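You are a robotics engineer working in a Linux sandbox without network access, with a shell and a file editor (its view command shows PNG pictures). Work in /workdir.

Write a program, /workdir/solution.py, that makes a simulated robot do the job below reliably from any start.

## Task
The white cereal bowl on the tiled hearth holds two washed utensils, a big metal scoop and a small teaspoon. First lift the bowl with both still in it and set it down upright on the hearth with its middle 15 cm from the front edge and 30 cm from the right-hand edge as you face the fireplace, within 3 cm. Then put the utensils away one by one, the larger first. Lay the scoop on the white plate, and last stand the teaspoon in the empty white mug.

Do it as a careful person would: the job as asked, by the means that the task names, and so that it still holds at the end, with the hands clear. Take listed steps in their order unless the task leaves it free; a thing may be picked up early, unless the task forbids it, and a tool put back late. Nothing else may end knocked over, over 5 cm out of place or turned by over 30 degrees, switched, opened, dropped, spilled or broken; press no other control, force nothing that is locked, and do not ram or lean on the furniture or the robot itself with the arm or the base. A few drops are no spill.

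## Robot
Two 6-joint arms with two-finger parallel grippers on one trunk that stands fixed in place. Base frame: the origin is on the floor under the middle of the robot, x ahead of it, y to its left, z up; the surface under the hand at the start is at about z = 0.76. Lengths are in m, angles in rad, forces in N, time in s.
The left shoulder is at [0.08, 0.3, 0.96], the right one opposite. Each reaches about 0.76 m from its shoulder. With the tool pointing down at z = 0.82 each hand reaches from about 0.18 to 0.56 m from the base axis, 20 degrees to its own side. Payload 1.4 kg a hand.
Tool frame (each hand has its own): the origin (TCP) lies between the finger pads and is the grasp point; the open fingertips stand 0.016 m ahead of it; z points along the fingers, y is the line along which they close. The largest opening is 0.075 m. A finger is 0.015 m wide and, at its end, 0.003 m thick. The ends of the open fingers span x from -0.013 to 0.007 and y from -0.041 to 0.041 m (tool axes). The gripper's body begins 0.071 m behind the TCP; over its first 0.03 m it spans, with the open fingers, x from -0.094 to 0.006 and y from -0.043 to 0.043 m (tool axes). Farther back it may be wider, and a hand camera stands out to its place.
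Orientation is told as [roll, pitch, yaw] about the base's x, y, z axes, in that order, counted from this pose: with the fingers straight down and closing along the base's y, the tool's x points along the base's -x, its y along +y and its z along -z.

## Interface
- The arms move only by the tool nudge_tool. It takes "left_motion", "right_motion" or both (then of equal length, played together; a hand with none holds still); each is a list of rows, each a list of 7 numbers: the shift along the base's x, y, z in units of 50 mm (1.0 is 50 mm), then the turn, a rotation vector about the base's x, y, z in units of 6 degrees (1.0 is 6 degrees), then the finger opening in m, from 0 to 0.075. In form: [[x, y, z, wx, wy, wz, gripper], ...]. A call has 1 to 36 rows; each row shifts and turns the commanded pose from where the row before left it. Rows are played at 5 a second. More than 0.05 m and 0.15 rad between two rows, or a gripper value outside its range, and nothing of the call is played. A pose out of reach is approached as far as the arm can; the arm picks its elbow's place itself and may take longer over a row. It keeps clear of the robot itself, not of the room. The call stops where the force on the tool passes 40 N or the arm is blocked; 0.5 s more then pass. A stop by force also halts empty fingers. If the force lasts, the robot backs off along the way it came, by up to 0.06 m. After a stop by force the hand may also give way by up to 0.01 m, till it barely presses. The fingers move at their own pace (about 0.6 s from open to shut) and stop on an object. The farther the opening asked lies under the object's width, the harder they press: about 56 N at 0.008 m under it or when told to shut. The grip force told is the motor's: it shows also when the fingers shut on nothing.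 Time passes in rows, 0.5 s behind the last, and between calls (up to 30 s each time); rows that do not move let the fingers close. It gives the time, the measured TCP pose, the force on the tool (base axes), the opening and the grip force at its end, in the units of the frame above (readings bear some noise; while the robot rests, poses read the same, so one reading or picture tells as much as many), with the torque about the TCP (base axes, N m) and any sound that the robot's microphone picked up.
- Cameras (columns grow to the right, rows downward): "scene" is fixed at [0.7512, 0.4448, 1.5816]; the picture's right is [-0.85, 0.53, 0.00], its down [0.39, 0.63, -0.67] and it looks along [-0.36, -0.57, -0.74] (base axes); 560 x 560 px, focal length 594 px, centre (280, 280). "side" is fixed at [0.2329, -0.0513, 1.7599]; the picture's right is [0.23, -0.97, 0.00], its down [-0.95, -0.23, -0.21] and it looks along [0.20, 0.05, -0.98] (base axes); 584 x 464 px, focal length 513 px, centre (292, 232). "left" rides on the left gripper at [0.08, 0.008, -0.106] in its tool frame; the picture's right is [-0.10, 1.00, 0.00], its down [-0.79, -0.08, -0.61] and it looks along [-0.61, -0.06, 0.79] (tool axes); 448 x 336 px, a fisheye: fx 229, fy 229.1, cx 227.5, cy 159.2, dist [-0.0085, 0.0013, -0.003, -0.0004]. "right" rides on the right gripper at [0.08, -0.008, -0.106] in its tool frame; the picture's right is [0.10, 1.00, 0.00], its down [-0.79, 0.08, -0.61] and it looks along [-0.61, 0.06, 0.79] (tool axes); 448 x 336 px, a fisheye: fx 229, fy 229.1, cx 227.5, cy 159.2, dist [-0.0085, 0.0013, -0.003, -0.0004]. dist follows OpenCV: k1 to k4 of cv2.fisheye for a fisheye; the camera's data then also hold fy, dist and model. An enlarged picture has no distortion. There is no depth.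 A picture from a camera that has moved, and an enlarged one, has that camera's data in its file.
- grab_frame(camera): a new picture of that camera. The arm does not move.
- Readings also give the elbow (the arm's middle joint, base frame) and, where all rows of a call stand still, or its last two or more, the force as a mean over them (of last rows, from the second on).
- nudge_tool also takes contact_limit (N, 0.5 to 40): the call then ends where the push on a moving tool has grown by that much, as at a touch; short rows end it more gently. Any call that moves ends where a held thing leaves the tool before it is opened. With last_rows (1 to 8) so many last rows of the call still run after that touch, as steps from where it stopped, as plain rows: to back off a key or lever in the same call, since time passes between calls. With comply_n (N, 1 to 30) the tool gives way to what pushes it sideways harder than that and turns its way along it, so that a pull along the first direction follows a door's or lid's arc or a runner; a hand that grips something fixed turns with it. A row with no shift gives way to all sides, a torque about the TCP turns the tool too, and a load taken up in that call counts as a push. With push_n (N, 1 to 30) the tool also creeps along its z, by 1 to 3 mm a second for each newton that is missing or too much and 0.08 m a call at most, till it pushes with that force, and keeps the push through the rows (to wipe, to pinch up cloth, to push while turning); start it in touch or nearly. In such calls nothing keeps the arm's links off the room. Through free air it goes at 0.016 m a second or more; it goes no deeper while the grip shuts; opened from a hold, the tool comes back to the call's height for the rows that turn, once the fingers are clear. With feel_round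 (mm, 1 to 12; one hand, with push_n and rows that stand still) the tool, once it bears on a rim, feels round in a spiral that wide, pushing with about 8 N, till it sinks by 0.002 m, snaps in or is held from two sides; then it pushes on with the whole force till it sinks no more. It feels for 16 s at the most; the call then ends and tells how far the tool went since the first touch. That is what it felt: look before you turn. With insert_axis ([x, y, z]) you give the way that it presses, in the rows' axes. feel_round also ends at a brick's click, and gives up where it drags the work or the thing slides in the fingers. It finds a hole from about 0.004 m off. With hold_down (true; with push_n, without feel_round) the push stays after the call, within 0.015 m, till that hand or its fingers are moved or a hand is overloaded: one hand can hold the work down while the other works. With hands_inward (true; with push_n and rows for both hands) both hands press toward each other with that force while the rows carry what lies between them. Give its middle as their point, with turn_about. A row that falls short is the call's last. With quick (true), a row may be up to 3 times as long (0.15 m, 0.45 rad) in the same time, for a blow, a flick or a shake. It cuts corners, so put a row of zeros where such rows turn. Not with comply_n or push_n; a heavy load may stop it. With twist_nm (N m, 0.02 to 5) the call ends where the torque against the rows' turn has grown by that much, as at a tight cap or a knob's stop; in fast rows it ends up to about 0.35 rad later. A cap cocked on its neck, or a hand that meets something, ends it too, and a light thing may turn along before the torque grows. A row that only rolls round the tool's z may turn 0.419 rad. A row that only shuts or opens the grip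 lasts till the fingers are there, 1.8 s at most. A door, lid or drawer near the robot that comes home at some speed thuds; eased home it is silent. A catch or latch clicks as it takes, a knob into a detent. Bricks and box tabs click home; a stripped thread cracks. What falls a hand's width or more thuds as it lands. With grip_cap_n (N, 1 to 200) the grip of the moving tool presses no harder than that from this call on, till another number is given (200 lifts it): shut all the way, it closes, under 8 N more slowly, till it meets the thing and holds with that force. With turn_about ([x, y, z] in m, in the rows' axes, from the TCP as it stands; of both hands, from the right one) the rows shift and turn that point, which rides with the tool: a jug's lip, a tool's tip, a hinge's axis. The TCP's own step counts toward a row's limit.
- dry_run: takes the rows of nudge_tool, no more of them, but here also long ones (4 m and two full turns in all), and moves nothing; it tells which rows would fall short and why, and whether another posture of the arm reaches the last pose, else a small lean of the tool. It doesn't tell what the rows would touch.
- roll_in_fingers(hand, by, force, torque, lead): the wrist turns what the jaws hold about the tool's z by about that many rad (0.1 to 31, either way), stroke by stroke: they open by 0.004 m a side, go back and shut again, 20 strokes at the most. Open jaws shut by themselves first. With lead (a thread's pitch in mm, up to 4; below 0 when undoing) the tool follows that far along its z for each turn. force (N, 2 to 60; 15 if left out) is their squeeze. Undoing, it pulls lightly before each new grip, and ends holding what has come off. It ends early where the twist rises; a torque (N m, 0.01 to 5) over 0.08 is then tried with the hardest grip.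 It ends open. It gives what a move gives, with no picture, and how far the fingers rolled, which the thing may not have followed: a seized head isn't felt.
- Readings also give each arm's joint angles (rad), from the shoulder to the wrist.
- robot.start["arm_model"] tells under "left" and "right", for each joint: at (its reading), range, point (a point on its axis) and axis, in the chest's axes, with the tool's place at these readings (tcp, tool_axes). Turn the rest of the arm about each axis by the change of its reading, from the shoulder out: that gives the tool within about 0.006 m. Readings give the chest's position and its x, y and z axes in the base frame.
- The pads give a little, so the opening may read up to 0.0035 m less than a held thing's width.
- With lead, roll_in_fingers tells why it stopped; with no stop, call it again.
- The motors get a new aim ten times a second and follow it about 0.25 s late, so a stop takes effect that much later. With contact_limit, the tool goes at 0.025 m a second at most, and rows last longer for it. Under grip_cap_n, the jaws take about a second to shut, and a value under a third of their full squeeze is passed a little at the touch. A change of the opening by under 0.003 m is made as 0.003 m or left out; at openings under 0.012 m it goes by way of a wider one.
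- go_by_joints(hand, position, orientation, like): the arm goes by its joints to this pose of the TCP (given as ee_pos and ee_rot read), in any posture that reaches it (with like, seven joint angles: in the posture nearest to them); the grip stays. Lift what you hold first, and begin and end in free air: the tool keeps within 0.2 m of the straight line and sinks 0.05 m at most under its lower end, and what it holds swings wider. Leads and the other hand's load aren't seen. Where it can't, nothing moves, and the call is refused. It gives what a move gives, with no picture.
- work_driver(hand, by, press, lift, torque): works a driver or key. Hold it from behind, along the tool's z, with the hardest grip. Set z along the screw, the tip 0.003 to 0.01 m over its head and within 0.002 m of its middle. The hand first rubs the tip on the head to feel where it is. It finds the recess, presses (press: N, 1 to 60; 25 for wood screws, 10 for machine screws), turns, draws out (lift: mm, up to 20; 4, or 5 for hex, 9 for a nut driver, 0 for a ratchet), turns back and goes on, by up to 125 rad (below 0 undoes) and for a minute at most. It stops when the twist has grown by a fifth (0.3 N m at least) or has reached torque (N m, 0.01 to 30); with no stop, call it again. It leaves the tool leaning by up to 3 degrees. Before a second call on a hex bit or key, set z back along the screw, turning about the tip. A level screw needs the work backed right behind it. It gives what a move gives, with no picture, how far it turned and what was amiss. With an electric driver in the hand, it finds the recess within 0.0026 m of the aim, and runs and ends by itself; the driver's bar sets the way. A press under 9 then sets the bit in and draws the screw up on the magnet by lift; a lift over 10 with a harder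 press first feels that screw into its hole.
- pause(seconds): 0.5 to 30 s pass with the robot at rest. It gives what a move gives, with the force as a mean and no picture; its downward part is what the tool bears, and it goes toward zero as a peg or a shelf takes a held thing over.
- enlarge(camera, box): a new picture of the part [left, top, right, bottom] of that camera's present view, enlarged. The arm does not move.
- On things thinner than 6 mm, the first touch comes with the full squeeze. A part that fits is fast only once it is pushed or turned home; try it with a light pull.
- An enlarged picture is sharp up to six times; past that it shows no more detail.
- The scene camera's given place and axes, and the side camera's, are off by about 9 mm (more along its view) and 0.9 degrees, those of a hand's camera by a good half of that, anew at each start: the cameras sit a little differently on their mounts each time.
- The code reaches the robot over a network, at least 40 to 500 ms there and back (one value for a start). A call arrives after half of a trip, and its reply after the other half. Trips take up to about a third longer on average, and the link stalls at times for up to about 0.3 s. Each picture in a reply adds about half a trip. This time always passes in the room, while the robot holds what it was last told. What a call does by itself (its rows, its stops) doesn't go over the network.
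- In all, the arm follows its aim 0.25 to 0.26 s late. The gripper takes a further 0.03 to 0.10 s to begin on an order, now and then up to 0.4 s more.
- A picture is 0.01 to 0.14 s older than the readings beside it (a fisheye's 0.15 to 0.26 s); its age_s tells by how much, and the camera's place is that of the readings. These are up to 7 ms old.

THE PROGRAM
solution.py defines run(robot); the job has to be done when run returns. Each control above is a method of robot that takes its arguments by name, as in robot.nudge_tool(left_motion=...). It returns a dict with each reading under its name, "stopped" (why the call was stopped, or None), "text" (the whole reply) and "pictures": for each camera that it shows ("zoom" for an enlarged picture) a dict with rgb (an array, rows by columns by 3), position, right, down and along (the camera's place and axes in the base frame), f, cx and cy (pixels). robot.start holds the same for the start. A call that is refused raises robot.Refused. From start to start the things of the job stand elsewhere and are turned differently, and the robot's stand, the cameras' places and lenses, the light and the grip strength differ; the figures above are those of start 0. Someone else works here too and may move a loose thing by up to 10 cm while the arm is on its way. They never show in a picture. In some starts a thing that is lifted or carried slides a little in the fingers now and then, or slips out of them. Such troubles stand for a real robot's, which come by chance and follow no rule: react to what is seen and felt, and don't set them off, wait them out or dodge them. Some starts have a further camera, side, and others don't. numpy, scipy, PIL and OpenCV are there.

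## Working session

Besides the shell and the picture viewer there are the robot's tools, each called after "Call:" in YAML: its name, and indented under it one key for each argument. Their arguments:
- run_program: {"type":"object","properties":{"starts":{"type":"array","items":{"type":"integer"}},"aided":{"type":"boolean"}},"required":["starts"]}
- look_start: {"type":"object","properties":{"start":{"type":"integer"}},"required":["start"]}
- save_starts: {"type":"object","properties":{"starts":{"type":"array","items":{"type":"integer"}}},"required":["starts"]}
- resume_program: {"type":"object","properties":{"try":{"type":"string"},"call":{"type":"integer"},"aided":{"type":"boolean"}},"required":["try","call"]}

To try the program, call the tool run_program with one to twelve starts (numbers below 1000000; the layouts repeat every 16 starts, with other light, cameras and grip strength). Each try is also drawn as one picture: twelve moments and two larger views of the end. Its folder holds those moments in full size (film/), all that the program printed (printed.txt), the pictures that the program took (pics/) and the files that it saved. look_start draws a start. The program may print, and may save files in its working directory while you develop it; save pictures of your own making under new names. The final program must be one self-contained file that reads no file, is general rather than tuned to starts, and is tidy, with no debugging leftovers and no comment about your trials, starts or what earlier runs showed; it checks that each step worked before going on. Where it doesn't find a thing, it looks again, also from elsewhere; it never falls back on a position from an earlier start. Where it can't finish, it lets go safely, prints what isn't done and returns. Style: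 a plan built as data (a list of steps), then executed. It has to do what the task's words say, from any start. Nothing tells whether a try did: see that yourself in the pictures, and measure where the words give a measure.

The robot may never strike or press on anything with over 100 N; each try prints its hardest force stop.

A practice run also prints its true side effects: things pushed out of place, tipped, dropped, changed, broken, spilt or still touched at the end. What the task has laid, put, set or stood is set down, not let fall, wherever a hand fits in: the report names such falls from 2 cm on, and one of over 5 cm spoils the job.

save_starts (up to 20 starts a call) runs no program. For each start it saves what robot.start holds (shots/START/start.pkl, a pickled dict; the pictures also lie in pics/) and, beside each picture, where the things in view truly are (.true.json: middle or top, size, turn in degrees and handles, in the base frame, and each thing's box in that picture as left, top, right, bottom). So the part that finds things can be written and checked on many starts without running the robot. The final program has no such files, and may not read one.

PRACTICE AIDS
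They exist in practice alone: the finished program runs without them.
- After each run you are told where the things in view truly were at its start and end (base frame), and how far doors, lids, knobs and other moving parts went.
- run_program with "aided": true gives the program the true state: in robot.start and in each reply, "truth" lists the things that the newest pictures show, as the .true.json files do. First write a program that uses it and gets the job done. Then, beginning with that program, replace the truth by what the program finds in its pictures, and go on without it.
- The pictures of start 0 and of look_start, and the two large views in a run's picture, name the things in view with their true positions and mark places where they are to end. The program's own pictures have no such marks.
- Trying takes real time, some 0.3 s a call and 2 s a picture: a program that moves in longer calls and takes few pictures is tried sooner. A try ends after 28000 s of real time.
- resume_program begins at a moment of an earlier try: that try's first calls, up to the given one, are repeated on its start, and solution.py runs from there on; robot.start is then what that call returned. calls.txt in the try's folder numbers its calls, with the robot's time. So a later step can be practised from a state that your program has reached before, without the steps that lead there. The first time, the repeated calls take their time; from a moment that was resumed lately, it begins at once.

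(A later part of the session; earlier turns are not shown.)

```bash
cd /workdir && cat src/g_room.py src/h_grasps.py
```

```text
# ----------------------------------------------------------------------------- room to move

LEVEL = 0.76
TRUNK = np.array([(-0.15, -0.42, 0), (0.12, 0.42, 0.88)])
SAFE = 0.03  # distance to keep on the way
BARRED = 20  # the cost of what must not be done


class Room:
    """What is known to stand on the hearth: the job's things, and whatever else as a table of distances."""

    LOW, HIGH, CELL = np.array([0.0, -0.8, LEVEL]), np.array([1.15, 0.8, LEVEL + 0.4]), 0.01

    def __init__(self):
        self.things, self.hearth, self.failed_grasps = {}, None, []
        self.clutter = np.ones((2, 2, 2), np.float32)

    def having(self, **things):
        """The same room with things elsewhere, or gone (None)."""
        other = copy.copy(self)
        other.things = {name: at for name, at in {**self.things, **things}.items() if at is not None}
        return other

    def middle(self, name):
        return carry(self.things[name], SHAPES[name].middle[None])[0]

    def within(self, name, support):
        """Whether a utensil's middle is well inside the rim of a piece of crockery."""
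        if name not in self.things or support not in self.things:
            return False
        offset = self.middle(name) - self.things[support][:3, 3]
        return np.hypot(*offset[:2]) < {"bowl": 0.065, "plate": 0.055, "mug": 0.036}[support] and offset[2] > 0.012

    def gaps(self, balls, spare=None, floor=True):
        """Free distance round each ball; spare holds balls of the other arm."""
        points = balls[..., :3]
        gaps = np.linalg.norm(points - np.clip(points, *TRUNK), axis=-1)
        if floor:
            gaps = np.minimum(gaps, points[..., 2] - LEVEL)
        gaps = np.minimum(gaps, table_values(self.clutter, (points - self.LOW) / self.CELL))
        for name, at in self.things.items():
            gaps = np.minimum(gaps, SHAPES[name].distance(at, points))
        if spare is not None:
            gaps = np.minimum(gaps, cKDTree(spare[:, :3]).query(points, distance_upper_bound=0.2)[0] - 0.07)
        return gaps - balls[..., 3]

    def arm_gaps(self, arm, tools, opening, spare=None):
        """Free distance round the arm at these poses; the fingertips may come closer than the rest."""
        balls = arm.balls(tools, opening)
        tips = np.linalg.norm(balls[..., :3] - tools[..., None, :3, 3], axis=-1) < opening / 2 + 0.015
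        return (self.gaps(balls, spare) + 0.005 * tips)[..., :-len(UPPER_ARM_BALLS)].min(-1)

    def load_gaps(self, tools, load, floor=True):
        """Free distance round the things that a hand carries (name: pose in the tool frame)."""
        gaps = np.ones(tools.shape[:-2])
        for name, held in load.items():
            balls = SHAPES[name].balls
            middles = carry(tools @ held, balls[:, :3])
            cover = np.concatenate([middles, 0 * middles[..., :1] + balls[:, 3:]], -1)
            gaps = np.minimum(gaps, self.gaps(cover, floor=floor).min(-1))
        return gaps


def ground(points, things, wider=0.0):
    """Height of what lies under these points: hearth, plate or bowl, the last two so much wider."""
    height = np.full(points.shape[:-1], LEVEL)
    for name, profile in (("plate", PLATE_PROFILE), ("bowl", BOWL_PROFILE)):
        if name in things:
            radius, top = np.array(profile).T
            local = (points - things[name][:3, 3]) @ things[name][:3, :3]
            out = np.hypot(local[..., 0], local[..., 1])
            above = np.interp(out, radius, top + 0.002) - local[..., 2]
            height = np.where(out < radius[-1] + wider, np.maximum(height, points[..., 2] + above), height)
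    return height


def path_risks(paths, gaps):
    """How badly paths keep their distance, wherever their ends allow it; BARRED or more if they come too close."""
    steps = np.linalg.norm(np.diff(paths[..., :3, 3], axis=1), axis=-1)
    run = np.concatenate([0 * steps[:, :1], np.cumsum(steps, 1)], 1)
    wanted = np.minimum(gaps[:, :1] + 0.15 * run, gaps[:, -1:] + 0.15 * (run[:, -1:] - run))
    lack = np.maximum(np.minimum(wanted, SAFE) - gaps, 0).max(1)
    return 60 * lack + 3000 * lack ** 2 + BARRED * (np.minimum(wanted - 0.006, SAFE / 2) > gaps).any(1)


def free_route(arm, room, start, end, load, spare):
    """A path on which the joints run evenly from start to end, with a detour if need be; and its cost."""
    first, last = arm.link.joints(arm.reading_for(np.array([start, end])))[0]
    low = np.minimum.reduce([arm.link.low + 0.08, first, last])
    high = np.maximum.reduce([arm.link.high - 0.08, first, last])
    share = np.linspace(0, 1, 31)[:, None]
    rng = np.random.default_rng(0)
    best = None, np.inf
    for size in (0.25, 0.5, 0.9, 0.5, 0.9):
        detours = size * rng.normal(size=(60, 2, 1, 6)) * rng.uniform(0, 1, (60, 1, 1, 1)) * [0.5, 1, 1, 1, 1, 0.7]
        detours[:12] = 0
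        detours[:12, 0, 0, 1] = -size * np.linspace(0, 1.5, 12)
        joints = np.clip(first + share * (last - first) + detours[:, 0] * np.sin(np.pi * share) ** 0.8
                         + 0.4 * detours[:, 1] * np.sin(2 * np.pi * share), low, high)
        reads = arm.link.tool(joints)
        paths = arm.truly(reads)
        gaps = np.minimum(room.arm_gaps(arm, paths, arm.opening, spare), room.load_gaps(paths, load))
        astray = np.abs(arm.link.joints(reads)[0] - joints).max((1, 2)) > 0.05
        astray |= joints[..., 2].min(1) < min(LEAST_BEND, first[2], last[2]) - 0.05
        costs = path_risks(paths, gaps) + np.linalg.norm(detours, axis=(1, 3))[:, 0] + BARRED * astray
        best = min(best, (paths[costs.argmin()], costs.min()), key=lambda pair: pair[1])
        if best[1] < 2 * size:
            break
    return best


def level_route(arm, room, start, end, load, spare):
    """A path that keeps the bowl level, as low and straight as the room allows; and its cost."""
    middle = pose(np.eye(3), load["bowl"][:3, 3])
    share = np.linspace(0, 1, 31)[:, None]
    travel = np.clip((share - 0.07) / 0.86, 0, 1)
    once, twice, axes = np.sin(np.pi * travel), np.sin(2 * np.pi * travel), np.eye(6)
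    bends = np.array([np.clip(np.minimum(share, 1 - share) / 0.2, 0, 1) * axes[2], once * axes[0], once * axes[1],
                      once * axes[5], twice * axes[0], twice * axes[1]])
    whole = step_between(start @ middle, end @ middle)

    def paths_for(detours, way):
        steps = travel * way + np.tensordot(np.c_[np.abs(detours[:, 0]), detours[:, 1:]], bends, 1)
        return nudged(start @ middle, steps) @ inverse(middle)

    def costs_of(detours, way):
        paths = paths_for(detours, way)
        margins = arm.margin(paths)
        short = min(0.05, margins[0, 0] - 0.03, margins[0, -1] - 0.03) - margins.min(1)
        short = np.maximum(short, np.abs(np.diff(arm.link.joints(paths)[0], axis=1)).max((1, 2)) - 0.5)
        costs, ok = 2 * BARRED + short, short < 0
        if ok.any():
            gaps = np.minimum(room.arm_gaps(arm, paths[ok], 0.01, spare), room.load_gaps(paths[ok], load, floor=False))
            costs[ok] = path_risks(paths[ok], gaps)
        return costs + np.abs(detours) @ [70, 1.5, 1.5, 0.3, 2, 2]

    rough = combinations([0, 0.04, 0.08], [-0.12, -0.06, 0, 0.06], [-0.1, -0.05, 0, 0.05, 0.1], [-0.6, 0, 0.6], 0, 0)
    best = None, np.inf
    for way in [whole, whole - 2 * np.pi * np.sign(whole[5]) * axes[5]][:1 + (abs(whole[5]) > 2.2)]:
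        detour, top = climb(lambda detours: -costs_of(detours, way), rough[costs_of(rough, way).argmin()],
                            [0.015, 0.02, 0.02, 0.25, 0.015, 0.015], rounds=3, crowd=48)
        best = min(best, (paths_for(detour[None], way)[0], -top), key=lambda pair: pair[1])
    return best

# ----------------------------------------------------------------------------- ways to hold things and put them down

BOWL_RADIUS, BOWL_HEIGHT, WALL_SLOPE = 0.0735, 0.068, 21 * DEG
GOAL = np.array([0.15, 0.30, 0])  # from the front edge, from the right-hand edge
STANDOFF = 0.06


def frames(y, z, place):
    return pose(np.stack([np.cross(y, z), y, z], -1), place)


def rim_grasps():
    """Pinches on the bowl's wall, all round the rim, more or less slanted along it; and their costs.

    Where the fingers' broad side dips onto the rim, the pads bear badly.
    """
    around, slant, flip = combinations(np.arange(0, 360, 10) * DEG, np.arange(-80, 81, 10) * DEG, [1, -1]).T
    normal = heading(around) * np.cos(WALL_SLOPE) - UP * np.sin(WALL_SLOPE)
    down = -heading(around) * np.sin(WALL_SLOPE) - UP * np.cos(WALL_SLOPE)
    along = np.einsum("nij,nj->ni", turn(normal * slant[:, None]), down)
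    place = heading(around) * BOWL_RADIUS + UP * BOWL_HEIGHT + 0.011 * down
    grasps = frames(normal * flip[:, None], along, place) @ pose(np.eye(3), (0.005, 0, 0))
    return grasps, slant ** 2 + 15 * np.maximum(grasps[:, 2, 0], 0)


def handle_grasps(stations, leans, rolls, shallow):
    """Pinches across a handle that runs along x, leaning along it and rolled round it; their costs and rolls.

    The shallow ones, with the very fingertips, are for a handle that lies close over something.
    """
    choices = combinations(stations, np.array(leans) * DEG, np.array(rolls) * DEG, [1, -1], [0, shallow])
    x, lean, roll, flip, back = choices[(choices[:, 4] == 0) | (np.abs(choices[:, 1]) < 45 * DEG)].T
    axes = turn(roll[:, None] * [1, 0, 0]) @ turn(lean[:, None] * [0, 1, 0])
    place = x[:, None] * [1, 0, 0] + back[:, None] * axes[:, :, 2]
    costs = 0.3 * lean ** 2 + 20 * np.abs(x - stations[0]) + 120 * back
    return frames(axes[:, :, 1] * flip[:, None], -axes[:, :, 2], place), costs, roll


def scoop_grasps():
    grasps, costs, roll = handle_grasps([0.045, 0.055, 0.065], range(-60, 71, 10), range(-180, 180, 15), 0.008)
    return grasps, costs + 0.2 * np.minimum(np.abs(roll), 1.5)


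def spoon_grasps():
    rolls = [r + side for side in (0, 180) for r in range(-45, 46, 15)]
    grasps, costs, roll = handle_grasps([-0.045, -0.035, -0.053], range(-70, 71, 10), rolls, 0.0125)
    return shifted(grasps, 0.003 * UP), costs + 2 * np.sin(roll) ** 2


SPINS = np.arange(-180, 180, 15) * DEG


def rested(poses, name, things):
    """The poses moved up or down till the thing just touches what is under it."""
    points = carry(poses, SHAPES[name].surface[::7])
    others = {other: at for other, at in things.items() if other != name}
    return shifted(poses, (ground(points, others, 0.003) - points[..., 2]).max(-1)[..., None] * UP)


def laid(name, room, support, dips, offsets):
    """A utensil, hollow up, on a piece of crockery: with any heading, dipping and set off along its x."""
    spin, dip, offset = combinations(SPINS, np.array(dips) * DEG, offsets).T
    poses = pose(turn(spin[:, None] * UP) @ turn(dip[:, None] * [0, 1, 0]),
                 room.things[support][:3, 3] + heading(spin) * offset[:, None])
    return rested(poses, name, room.things), 8 * (dip - dip[0]) ** 2 + 10 * np.abs(offset - offset[0])


def bowl_at_goal(room):
    return room.hearth @ pose(turn(SPINS[:, None] * UP), GOAL), np.zeros(len(SPINS))


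def scoop_on_plate(room):
    return laid("scoop", room, "plate", [0, -6, -14], [0.045, 0.03])


def scoop_in_bowl(room):
    return laid("scoop", room, "bowl", [0, -6], [0.045])


def spoon_in_bowl(room):
    return laid("spoon", room, "bowl", [27], [-0.022])


def spoon_in_mug(room):
    """The teaspoon standing on its tip, upright or leaning toward the rim."""
    spin, lean, toward = combinations(SPINS, [0, 14 * DEG], np.arange(0, 360, 60) * DEG).T
    keep = (lean > 0) | (toward == 0)
    spin, lean, toward = spin[keep], lean[keep], toward[keep]
    axes = turn(heading(toward) * lean[:, None]) @ turn(spin[:, None] * UP) @ turn(np.array([0, np.pi / 2, 0]))
    return pose(axes, room.things["mug"][:3, 3] + 0.046 * UP - axes[:, :, 0] * 0.033), 2 * lean


def free_places(room, name):
    """Clear places on the hearth, the best of them where both arms get at them."""
    x, y, spin = combinations(np.arange(0.35, 0.8, 0.05), np.arange(-0.4, 0.41, 0.05), SPINS[::2]).T
    poses = rested(pose(turn(spin[:, None] * UP), np.c_[x, y, 0 * x]), name, {})
    inside = carry(inverse(room.hearth) @ poses, SHAPES[name].balls[:, :3])[..., :2].min((1, 2)) > 0.02
    gaps = room.having(**{name: None}).load_gaps(poses, {name: np.eye(4)}, floor=False)
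    costs = 3 * np.hypot(x - 0.5, y) + 30 * np.maximum(0.05 - gaps, 0) + BARRED * (~inside | (gaps < 0.012))
    best = np.argsort(costs)[:min(200, np.sum(costs < BARRED))]
    return poses[best], costs[best]


@dataclass
class Errand:
    """How one thing is taken and where it goes."""
    thing: str
    grasps: tuple  # poses of the tool in the thing's frame, and their costs
    places: Callable  # gives poses for the thing in a room, and their costs
    opening: float  # of the fingers, coming and going
    thinnest: float  # fingers that shut farther than this have no good hold
    rise: float  # straight up after the grasp
    descent: float  # straight down at the place
    onto: str = None  # the crockery that takes it
    riders: tuple = ()
    roomy: float = 0.08  # least distance of a joint from its limit

    def aside(self):
        """The same thing, put down wherever there is room."""
        return replace(self, places=lambda room: free_places(room, self.thing), descent=0.03, onto=None)


BOWL = Errand("bowl", rim_grasps(), bowl_at_goal, 0.04, 0.0065, 0.03, 0.03, riders=("scoop", "spoon"))
SCOOP = Errand("scoop", scoop_grasps(), scoop_on_plate, 0.045, 0.008, 0.045, 0.04, onto="plate")
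SPOON = Errand("spoon", spoon_grasps(), spoon_in_mug, 0.03, -1, 0.045, 0.105, onto="mug")
SCOOP_TO_BOWL = replace(SCOOP, places=scoop_in_bowl, onto="bowl")
SPOON_TO_BOWL = replace(SPOON, places=spoon_in_bowl, descent=0.05, onto="bowl")


def backed_off(tools, distance):
    """The poses drawn back, half way between straight up and along the fingers."""
    return shifted(tools, unit(UP - tools[..., :3, 2]) * distance)


def handling_costs(arm, room, errand, tools, lift):
    """How awkward it is to have the hand at these poses, to draw it back and to lift it; inf where it can't be."""
    flat = tools.reshape(-1, 4, 4)
    costs = np.full(len(flat), np.inf)
    margins = arm.link.joints(flat)[1]
    left = np.flatnonzero((margins > -0.8) & (flat[:, 2, 2] < 0.35))
    margins, gaps = np.ones(len(flat)), np.ones(len(flat))
    checks = [(0, 0), (0, lift), (STANDOFF, 0), (0.015, 0), (0.035, 0), (0, lift / 2)]
    for back, up in checks[:3]:
        margins[left] = np.minimum(margins[left], arm.margin(shifted(backed_off(flat[left], back), up * UP)))
        left = left[margins[left] > errand.roomy]
    for back, up in checks:
        if len(left):
            way = shifted(backed_off(flat[left], back), up * UP)
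            around = room.having(**dict.fromkeys((errand.thing,) + errand.riders)) if up else room
            gaps[left] = np.minimum(gaps[left], around.arm_gaps(arm, way, errand.opening))
            left = left[gaps[left] > 0.004]
    costs[left] = 3 * np.maximum(0.35 - margins[left], 0) + 80 * np.maximum(0.014 - gaps[left], 0)
    return costs.reshape(tools.shape[:-2])


@dataclass
class Way:
    """One way to run an errand."""
    cost: float
    arm: Arm
    grasp: np.ndarray
    place: np.ndarray


def best_ways(arm, room, errand, grasps, grasp_costs, places, place_costs, each=False):
    """The cheapest pairs of a grasp and a place, cheapest first; with each, the cheapest pair for each place."""
    without = room.having(**dict.fromkeys((errand.thing,) + errand.riders))
    before, _ = arm.link.joints(room.things[errand.thing] @ grasps)
    tools = places[:, None] @ grasps
    after, margins = arm.link.joints(tools)
    bounds = grasp_costs + place_costs[:, None] + 0.06 * np.abs(after - before).sum(-1)
    bounds[margins < -0.8] = np.inf
    costs = np.full(bounds.shape, np.inf)
    while True:
        bounds[bounds >= (costs.min(1, keepdims=True) if each else costs.min() + 0.15)] = np.inf
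        batch = np.argsort(bounds, axis=None)[:min(600, np.isfinite(bounds).sum())]
        if not len(batch):
            break
        batch = np.unravel_index(batch, bounds.shape)
        costs[batch] = bounds[batch] + handling_costs(arm, without, errand, tools[batch], errand.descent)
        bounds[batch] = np.inf
    pairs = zip(range(len(costs)), costs.argmin(1)) if each else \
        zip(*np.unravel_index(np.argsort(costs, axis=None)[:12], costs.shape))
    return [Way(costs[p, g], arm, grasps[g], places[p]) for p, g in pairs if np.isfinite(costs[p, g])]


def apart(a, b):
    """How far poses lie apart; a turn counts by what it moves 0.1 m away."""
    return sizes(step_between(a, b)) @ [1, 0.1]


def all_ways(arms, room, errand, places=None, each=False, near=None):
    """Ways to take a thing from where it is to one of the places, cheapest first; near is a wished-for grasp."""
    grasps, grasp_costs = errand.grasps
    tools, ways = room.things[errand.thing] @ grasps, []
    places = places or errand.places(room)
    grasp_costs = grasp_costs + 1.5 * (1 + tools[:, 2, 2]) ** 2 + (0 if near is None else 25 * apart(near, tools))
    grasp_costs += sum(0.7 * (apart(failed, tools) < 0.035) for failed in room.failed_grasps)
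    for arm in arms:
        costs = grasp_costs + handling_costs(arm, room, errand, tools, errand.rise)
        if errand.thing == "bowl":
            costs += 12 * np.maximum(sizes(arm.sag(tools, {"bowl": inverse(grasps)}))[:, 1] - 0.11, 0)
        ok = np.flatnonzero(np.isfinite(costs))
        if len(ok) and len(places[0]):
            ways += best_ways(arm, room, errand, grasps[ok], costs[ok], *places, each=each)
    return sorted(ways, key=lambda way: way.cost)


def after_errand(room, errand, place):
    """The room once the thing is at place, and what rides in it too."""
    move = place @ inverse(room.things[errand.thing])
    return room.having(**{name: move @ room.things[name] for name in (errand.thing,) + errand.riders
                          if name in room.things})


def halfway(arms, first, errand):
    """The errand first, with its places rated by how well errand can be run from them."""
    def places(room):
        poses, costs = (part[:36] for part in first.places(room))
        later = [all_ways(arms, room.having(**{errand.thing: at}), errand) for at in poses]
        good = np.array([bool(ways) for ways in later], bool)
        return poses[good], costs[good] + [ways[0].cost for ways in later if ways]
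    return replace(first, places=places)


def outlook(arms, room):
    """For each heading of the bowl at its goal, how awkward it is then to get at the utensils in it."""
    costs = []
    for place in bowl_at_goal(room)[0]:
        later, cost = after_errand(room, BOWL, place), 0
        for errand in (SCOOP, SPOON):
            if later.within(errand.thing, "bowl"):
                ways = all_ways(arms, later, errand)
                cost += min(ways[0].cost, 6) if ways else 8
                later = later.having(**{errand.thing: None})
        costs.append(cost)
    costs = (costs + np.maximum(np.roll(costs, 1), np.roll(costs, -1))) / 2  # the utensils may shift on the way
    return np.min(costs + 3 * (SPINS != SPINS[:, None]) + np.abs(wrapped(SPINS - SPINS[:, None])), 1)
```

```bash
cd /workdir && cat src/f_arm.py src/l_watch.py
```

```text
# ----------------------------------------------------------------------------- one arm

WIDE = 0.075
# How far the readings may be off: joint zeros, the arm's mount, the hand's mount, sag of the joints.
FLAW_SPREAD = np.array([0.02] * 6 + [0.015] * 3 + [0.012] * 3 + [0.008] * 3 + [0.01] * 3
                       + [0.003] * 3 + [0.01] * 3)
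LINK_MASSES = np.array([0, 1.4, 1.0, 0.45, 0.4, 0.6])
STIFFNESS = np.array([90, 90, 90, 10, 10, 10])  # of the joints, N m / rad
WEIGHTS = {"bowl": (4.0, (0, 0, 0.03)), "scoop": (0.9, (-0.03, 0, 0)), "spoon": (0.2, (0, 0, 0))}  # N, and where
MOST_LEAD = np.repeat([0.018, 0.07], 3)
FRICTION = 0.012  # how far the joints' friction lets the hand trail
BRISK, EASY, STEADY, GENTLE = (0.04, 0.12), (0.025, 0.08), (0.014, 0.05), (0.006, 0.025)  # shift and turn per row


def line(start, end, count=12):
    """Poses from start to end, shifting and turning evenly."""
    return nudged(start, np.linspace(0, 1, count)[:, None] * step_between(start, end))


def sizes(step):
    """Length of the shift and angle of the turn."""
    return np.linalg.norm(step.reshape(step.shape[:-1] + (2, 3)), axis=-1)


def paced(aims, pace):
    """One pose for each row along these aims, easing in and out."""
    steps = step_between(aims[:-1], aims[1:])
    effort = np.r_[0, np.cumsum(np.max(sizes(steps) / pace, -1) + 1e-9)]
    rows = np.arange(1, int(effort[-1]) + 5)
    speed = np.minimum(np.minimum(rows, rows[::-1]) / 4, 1)
    stops = np.interp(np.cumsum(speed) / speed.sum() * effort[-1], effort, np.arange(len(aims)))
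    whole = np.minimum(stops.astype(int), len(steps) - 1)
    return nudged(aims[whole], steps[whole] * (stops - whole)[:, None])


class Arm:
    """Keeps apart what an arm is told (aim), what it reads (read) and where its fingers truly are (tool)."""

    def __init__(self, robot, side):
        self.robot, self.side = robot, side
        self.link = Linkage(robot.start["arm_model"][side], np.array(robot.start["chest position"]))
        self.note(robot.start)
        self.aim, self.opening = self.read, WIDE
        self.mount = inverse(self.read) @ View(robot.start["pictures"][side]).told
        self.fingers = np.eye(4)
        self.information, self.evidence = np.diag(FLAW_SPREAD ** -2.0), np.zeros(len(FLAW_SPREAD))
        self.flaws, self.leftover = np.zeros(len(FLAW_SPREAD)), np.zeros(6)
        self.hold({})

    def hold(self, load):
        """Reckon with these things in the hand (name: pose in the tool frame)."""
        self.load, self.bearing, self.dropped = load, bool(load), False

    def note(self, reply):
        self.read = read_pose(reply, self.side)
        self.width = reply[self.side + "_width"]

    def _effects(self, read):
        """How each of the arm's flaws moves the hand away from a read pose."""
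        points, axes = self.link.hinges(self.link.joints(read)[0])
        tcp, rotation = read[..., None, :3, 3], np.swapaxes(read[..., :3, :3], -1, -2)
        by_joint = np.concatenate([np.cross(axes, tcp - points), axes], -1)
        palm = carry(read, np.array([[-0.044, 0, -0.09]]))
        middles = np.concatenate([(points[..., :3, :] + points[..., 1:4, :]) / 2, points[..., 4:, :], palm], -2)
        levers = middles[..., None, :, :] - points[..., :, None, :]
        weights = -9.8 * np.triu(np.tile(LINK_MASSES, (6, 1)))[..., None] * UP
        torques = np.sum(np.cross(levers, weights).sum(-2) * axes, -1, keepdims=True)
        room, none = np.eye(3) + 0 * rotation, 0 * rotation
        parts = [(room, none), (np.cross(room, tcp - self.link.base), room), (rotation, none), (none, rotation)]
        rows = [by_joint] + [np.concatenate(part, -1) for part in parts] + [by_joint * torques]
        return np.swapaxes(np.concatenate(rows, -2), -1, -2)

    def _error(self, read):
        return self._effects(read) @ self.flaws + self.leftover

    @property
    def camera(self):
        return nudged(self.read, self._error(self.read)) @ self.mount

    @property
    def tool(self):
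        return self.truly(self.read)

    def truly(self, read):
        """Where the fingers are at these readings."""
        return nudged(read, self._error(read)) @ self.fingers

    def doubt(self):
        """Spread of the camera's angle, as far as the flaws are still unknown."""
        effects = self._effects(self.read)
        return np.sqrt(np.trace((effects @ np.linalg.solve(self.information, effects.T))[3:, 3:]))

    def learn(self, camera, information):
        """Take in where a picture showed the hand's camera to be."""
        seen, effects = step_between(self.read, camera @ inverse(self.mount)), self._effects(self.read)
        lever = np.eye(6)
        lever[:3, 3:] = np.cross(np.eye(3), self.read[:3, 3] - camera[:3, 3]).T
        blur = lever @ np.linalg.inv(information) @ lever.T
        whim = np.diag([0.001] * 3 + [0.004] * 3) ** 2 * (16 if self.load else 1)
        weight = np.linalg.inv(blur + whim)
        if not self.load:
            self.information += effects.T @ weight @ effects
            self.evidence += effects.T @ weight @ seen
            self.flaws = np.linalg.solve(self.information, self.evidence)
        self.leftover = whim @ weight @ (seen - effects @ self.flaws)

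    def correct(self, camera):
        """Take the hand's camera to be here for now, without learning from it."""
        self.leftover = step_between(self.read, camera @ inverse(self.mount)) - self._effects(self.read) @ self.flaws

    def reading_for(self, tool):
        """What the arm reads when its fingers are at tool."""
        nominal = tool @ inverse(self.fingers)
        return nudged(nominal, -self._error(nudged(nominal, -self._error(nominal))))

    def sag(self, read, load=None):
        """How far the weight of a load (by default the one it bears) pulls the soft arm from its aim."""
        joints = self.link.joints(read)[0]
        points, axes = self.link.hinges(joints)
        torques = np.zeros(joints.shape)
        for name, held in (load or self.load).items() if load or self.bearing else ():
            weight, middle = WEIGHTS[name]
            torques += np.sum(np.cross(carry(read @ held, np.array([middle])) - points, -weight * UP) * axes, -1)
        return step_between(self.link.tool(joints - torques / STIFFNESS), self.link.tool(joints))

    def margin(self, tool):
        """How far within the joints' limits a stack of poses lies."""
        margin = self.link.joints(tool)[1]
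        near = (margin > -0.8) & (margin < 0.6)
        if near.any():
            margin[near] = self.link.joints(nudged(tool[near] @ inverse(self.fingers),
                                                   -self._error(tool[near])))[1]
        return margin

    def balls(self, tool, opening):
        """Balls (x, y, z, radius) that cover the hand, the wrist and the forearm."""
        hand = hand_balls(opening)
        points, _ = self.link.hinges(self.link.joints(tool)[0])
        limbs = np.einsum("bk,...kj->...bj", LIMB_BALLS[:, :6], points)
        middles = np.concatenate([carry(tool, hand[:, :3]), limbs], -2)
        radii = np.broadcast_to(np.r_[hand[:, 3], LIMB_BALLS[:, 6]], middles.shape[:-1])
        return np.concatenate([middles, radii[..., None]], -1)

    def play(self, aims):
        """Send the arm through these aims, one to a row. Returns why it stopped early, or None."""
        steps = step_between(np.r_[[self.aim], aims[:-1]], aims) / np.repeat([0.05, 6 * DEG], 3)
        rows = np.c_[steps, np.full(len(steps), self.opening)].tolist()
        reply = self.robot.nudge_tool(**{self.side + "_motion": rows})
        self.note(reply)
        self.aim = aims[-1]
        if reply["stopped"]:
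            self.dropped |= "left the tool" in reply["stopped"]
            self.bearing &= not self.dropped
            self.aim_anew(reply[self.side + "_joint angles"])
        return reply["stopped"]

    def aim_anew(self, joints):
        """After a stop the aim is no longer known: set one that holds the arm where it is."""
        self.aim = nudged(self.read, -self.sag(self.read))
        angles = Rotation.from_matrix(self.aim[:3, :3] @ FINGERS_DOWN).as_euler("xyz")
        with contextlib.suppress(self.robot.Refused):
            self.note(self.robot.go_by_joints(hand=self.side, position=self.aim[:3, 3].tolist(),
                                              orientation=angles.tolist(), like=list(joints)))

    def follow(self, path, pace, keep_lead=False):
        """Move the fingers along a path that begins about where they are, easing in and out.

        The aim runs ahead of the soft arm; keep_lead keeps that lead, for a move that goes on the same way.
        """
        reads = self.reading_for(path[1:])
        lead = np.clip(step_between(self.read, self.aim) + self.sag(self.read), -MOST_LEAD, MOST_LEAD) * keep_lead
        rows = paced(np.r_[[self.aim], nudged(reads, lead - self.sag(reads))], pace)
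        if len(rows) <= 36:
            return self.play(rows)
        half = len(path) // 2
        return self.follow(path[:half + 1], pace) or self.follow(path[half:], pace)

    def lift(self, height):
        """Take up a load's weight and raise it. Returns why it stopped early, or None.

        An arm that rests far under its aim counts as blocked, so the aim eases back as far as friction allows.
        """
        goal, over = self.reading_for(shifted(self.tool, height * UP)), FRICTION
        for _ in range(3):
            sag = self.sag(goal)
            top = shifted(nudged(goal, -sag), over * UP)
            rest = nudged(top, np.r_[-2 * FRICTION * UP, 0.2 * sag[3:]])
            rows = paced(np.array([self.aim, nudged(self.read, -sag), top]), GENTLE)
            stop = self.play(np.r_[rows[-31:], [top], line(top, rest, 4)])
            short = goal[2, 3] - self.read[2, 3]
            if stop or short < 0.008:
                break
            over += short
        return stop

    def miss(self, tool):
        """Distance from a pose; a turn counts by what it moves 0.1 m away."""
        return np.max(sizes(step_between(self.tool, tool)) * [1, 0.1])

    def reach(self, tool, within):
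        """Go straight to a pose, making up on the way for what the arm trails."""
        way = line(self.tool, tool)
        short = np.clip(1 - 0.015 / max(self.miss(tool), 1e-6), 0, 1)
        stop = self.follow(line(way[0], way[int(short * 11)]), GENTLE) if short > 0.3 else None
        for _ in range(3):
            if stop or self.miss(tool) < within:
                break
            stop = self.follow(line(self.tool, tool), GENTLE, keep_lead=True)
        return stop

    def set_fingers(self, *openings):
        """Go through these openings, one to a row, with the arm at rest."""
        self.opening = openings[-1]
        rows = [[0.0] * 6 + [float(opening)] for opening in openings + openings[-1:] * 2]
        self.note(self.robot.nudge_tool(**{self.side + "_motion": rows}))

# ----------------------------------------------------------------------------- keeping track of things

# Poses of the left hand (place, azimuth, lean, roll); the right hand's are their mirror images.
RAISED = (0.42, 0.3, 0.98), 0, 0.12, 0
SURVEY = [((0.58, 0.28, 1.05), 0, 0.6, 1.8), ((0.56, 0.1, 1.05), -0.4, 0.65, -1.8)]
PARKED = (0.28, 0.55, 0.98), 0.9, 0.3, 0
LABELS = {"bowl": "bowl", "plate": "plate", "mug": "mug", "scoop": "scoop", "spoon": "teaspoon"}
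# The least score and agreement of a sighting that can be believed.
CONVINCING = {"bowl": (0.07, 0.36), "plate": (0.1, 0.45), "mug": (0.12, 0.45), "glass": (0.08, 0.33),
              "shaker": (0.17, 0.42), "scoop": (0.17, 0.48), "spoon": (0.14, 0.55)}
CONVINCING_HELD = {"bowl": (0.04, 0.36), "scoop": (0.1, 0.45), "spoon": (0.08, 0.45)}
IN_REACH = (0.75, 0), 0.6  # middle and half the side of the square in which things are looked for


class Trouble(Exception):
    """Something is not as a step needs it."""


def hand_pose(arm, place, azimuth, lean, roll):
    sign = 1 if arm.side == "left" else -1
    return tool_pose(np.multiply(place, [1, sign, 1]), sign * azimuth, lean, sign * roll)


class Watcher:
    """Finds the hearth and the things on it, and keeps the room up to date."""

    def __init__(self, robot):
        self.robot = robot
        self.arms = {side: Arm(robot, side) for side in ("left", "right")}
        self.sight, self.room = Sight(robot, self.arms), Room()

    def other_balls(self, arm):
        other = next(other for other in self.arms.values() if other is not arm)
        return other.balls(other.tool, WIDE)

    def route(self, arm, start, end, load):
        finder = level_route if "bowl" in load else free_route
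        return finder(arm, self.room.having(**dict.fromkeys(load)), start, end, load, self.other_balls(arm))

    def travel(self, arm, tool):
        path, cost = self.route(arm, arm.tool, tool, arm.load)
        if cost >= BARRED:
            raise Trouble("there is no clear way for the arm")
        stop = arm.follow(path, STEADY if "bowl" in arm.load else EASY if arm.load else BRISK)
        if stop and not arm.load:
            raise Trouble(stop)

    def park(self, arm):
        """Take an empty hand out of the way; if it is hemmed in, straight up first."""
        home = hand_pose(arm, *PARKED)
        for _ in range(4):
            try:
                if arm.miss(home) > 0.04:
                    self.travel(arm, home)
                return
            except Trouble:
                arm.follow(line(arm.tool, shifted(arm.tool, 0.04 * UP)), STEADY)

    def peer(self, point, turns=0):
        """A picture of a point from an empty hand's camera close by, in a list; turns picks another side."""
        azimuth, lean, roll, far = combinations(SPINS[6:19], np.arange(0, 1.1, 0.2), np.arange(-6, 7) * 0.3,
                                                [0.22, 0.3]).T
        axes = tool_pose(np.zeros(3), azimuth, lean, roll)
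        options = []
        for arm in (arm for arm in self.arms.values() if not arm.load):
            cameras, spare = axes @ arm.mount, self.other_balls(arm)
            rays = cameras[:, :3, :3] @ unit([0, -0.33, 1])
            tools = shifted(axes, point - far[:, None] * rays - cameras[:, :3, 3])
            costs = 2 * rays[:, 2] + 0.1 * np.abs(roll) + far + 0.8 * bool(turns) * rays @ heading(2.1 * turns)
            for ahead in np.linspace(0.05, 0.2, 6):
                gaps = np.linalg.norm((point - ahead * rays)[:, None] - spare[:, :3], axis=-1) - spare[:, 3]
                costs += 30 * np.maximum(0.035 - gaps.min(1), 0)
            costs += BARRED * ((arm.margin(tools) < 0.15) | (self.room.arm_gaps(arm, tools, WIDE, spare) < 0.04))
            options.append((costs.min(), tools[costs.argmin()], arm))
        cost, tool, arm = min(options, key=lambda option: option[0])
        if cost > BARRED / 2:
            return []
        arm.opening, views = WIDE, []
        with contextlib.suppress(Trouble):
            self.travel(arm, tool)
            views.append(self.sight.view(arm.side))
        self.park(arm)
        return views

    def believe(self, name, sighting):
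        convincing = sighting.beats(*CONVINCING[name])
        if convincing:
            self.room = self.room.having(**{name: sighting.at})
        return convincing

    def discover(self, name, views):
        """Look for a standing thing all over the hearth."""
        sighting = find_standing(name, views, self.room.things, *IN_REACH)
        plain = sighting.score > 2 * CONVINCING[name][0]
        if plain:
            self.room = self.room.having(**{name: sighting.at})
        return plain

    def survey(self):
        """Look over the hearth with every camera: for its corner, the crockery and whatever else is there."""
        views = []
        self.sight.anchor(self.robot.start["pictures"])
        for arm in self.arms.values():
            arm.opening = WIDE
            if arm.tool[2, 3] < RAISED[0][2] - 0.03:
                arm.follow(line(arm.tool, shifted(arm.tool, (0, 0, 0.06))), BRISK)
            self.travel(arm, hand_pose(arm, *RAISED))
            if not self.sight.fixed and not self.sight.anchor(self.sight.fresh_pictures()):
                raise Trouble("no fixed camera shows the hearth's tiles")
            own = [self.sight.view(arm.side)]
            for spot in SURVEY:
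                self.travel(arm, hand_pose(arm, *spot))
                own.append(self.sight.view(arm.side))
            arm.fingers = finger_shift(own, arm.mount, arm.width)
            views += [self.sight.mask(view) for view in own if view.placed]
            self.park(arm)
        overview = self.sight.overview()
        views += overview
        for name in CROCKERY:
            if not any(self.discover(name, views + (self.peer(np.r_[spot, LEVEL + 0.1]) if spot else []))
                       for spot in (None, (0.5, 0.3), (0.65, 0), (0.5, -0.3))):
                raise Trouble(f"the {name} is not to be seen")
        self.discover("shaker", views)
        self.discover("glass", overview)  # it shows too faintly to the hands' cameras
        bowl = self.room.middle("bowl")
        self.locate_utensil("scoop", self.sight.close_ups(bowl, 0.15), bowl, 0.06)
        for turns in range(3):
            hearth, plainness = find_hearth(views, self.sight.tiles)
            self.room.clutter = find_clutter(views, self.room.things, self.sight.tiles, hearth)
            if plainness.min() > 1.0:
                self.room.hearth = hearth
                return
            views += self.peer(carry(hearth, np.array([[0.12, 0.05 + 0.05 * turns, 0.05]]))[0], turns)
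        raise Trouble("the hearth's edges are not plain to see")

    def locate_crockery(self, name, views):
        """Bring a standing thing's place up to date. True if it was found, None if its place is hidden."""
        things = self.room.things
        sighting = find_standing(name, views, things, things[name][:3, 3], 0.01)
        if sighting.agrees > 0.6 and self.believe(name, sighting):
            return True
        farther = find_standing(name, views, things, things[name][:3, 3], 0.22)
        if farther.score > max(sighting.score + 0.05, 1.5 * CONVINCING[name][0]) and self.believe(name, farther):
            move = farther.at[:3, 3] - things[name][:3, 3]
            riders = [rider for rider in UTENSILS if name in CROCKERY
                      and self.room.having(**{name: things[name]}).within(rider, name)]
            self.room = self.room.having(**{rider: shifted(things[rider], move) for rider in riders})
            return True
        return self.believe(name, sighting) or (None if sighting.seen < 0.25 else False)

    def sight_utensil(self, name, views, middle, radius):
        things = self.room.things
        veils = ["scoop"] if name == "spoon" and self.room.within("scoop", "bowl") else []  # its gleams look alike
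        sightings = [find_lying(name, views, things, middle, radius, veils)]
        if name == "spoon" and np.linalg.norm((things["mug"][:3, 3] - middle)[:2]) < radius + 0.04:
            sightings.append(find_in_mug(views, things))
        return max(sightings, key=lambda sighting: sighting.score)

    def locate_utensil(self, name, views, middle, radius):
        return bool(views) and self.believe(name, self.sight_utensil(name, views, middle, radius))

    def search(self, name, overview):
        """Look for a utensil that isn't plain to see where it was: round about, then from a hand."""
        last = self.room.middle(name if name in self.room.things else "bowl")
        spots = [last] + [self.room.things[other][:3, 3] for other in ("bowl", "mug", "plate")]
        for turns, spot in enumerate(spots):
            views = self.peer(spot, turns)
            if self.locate_utensil(name, views + self.sight.close_ups(spot, 0.15), spot, 0.06):
                return
            if turns == 0 or np.linalg.norm(spot - last) > 0.12:
                hint = self.sight_utensil(name, views + (self.sight.close_ups(spot, 0.32) or overview), spot, 0.25)
                spot = carry(hint.at, SHAPES[name].middle[None])[0]
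                if self.locate_utensil(name, self.peer(spot) + self.sight.close_ups(spot, 0.15), spot, 0.04):
                    return
        raise Trouble(f"the {LABELS[name]} is not to be seen")

    def take_stock(self):
        """With the hands parked, see where everything is now."""
        overview = self.sight.overview()
        for name in self.room.things.keys() & set(BYSTANDERS):
            self.locate_crockery(name, overview)
        for name in CROCKERY:
            if not any(self.locate_crockery(name, overview + (self.peer(self.room.middle(name), turns) if turns >= 0 else []))
                       for turns in range(-1, 3)):
                raise Trouble(f"the {name} is not to be seen")
        seen_at, views = np.zeros(3), []
        for name in UTENSILS:
            middle = self.room.middle(name if name in self.room.things else "bowl")
            if np.linalg.norm(middle - seen_at) > 0.06:
                seen_at, views = middle, self.sight.close_ups(middle, 0.15)
            if not self.locate_utensil(name, views, middle, 0.05):
                if name == "spoon" and self.room.within("scoop", "bowl"):
                    continue  # it can hide under the scoop
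                self.search(name, overview)
```

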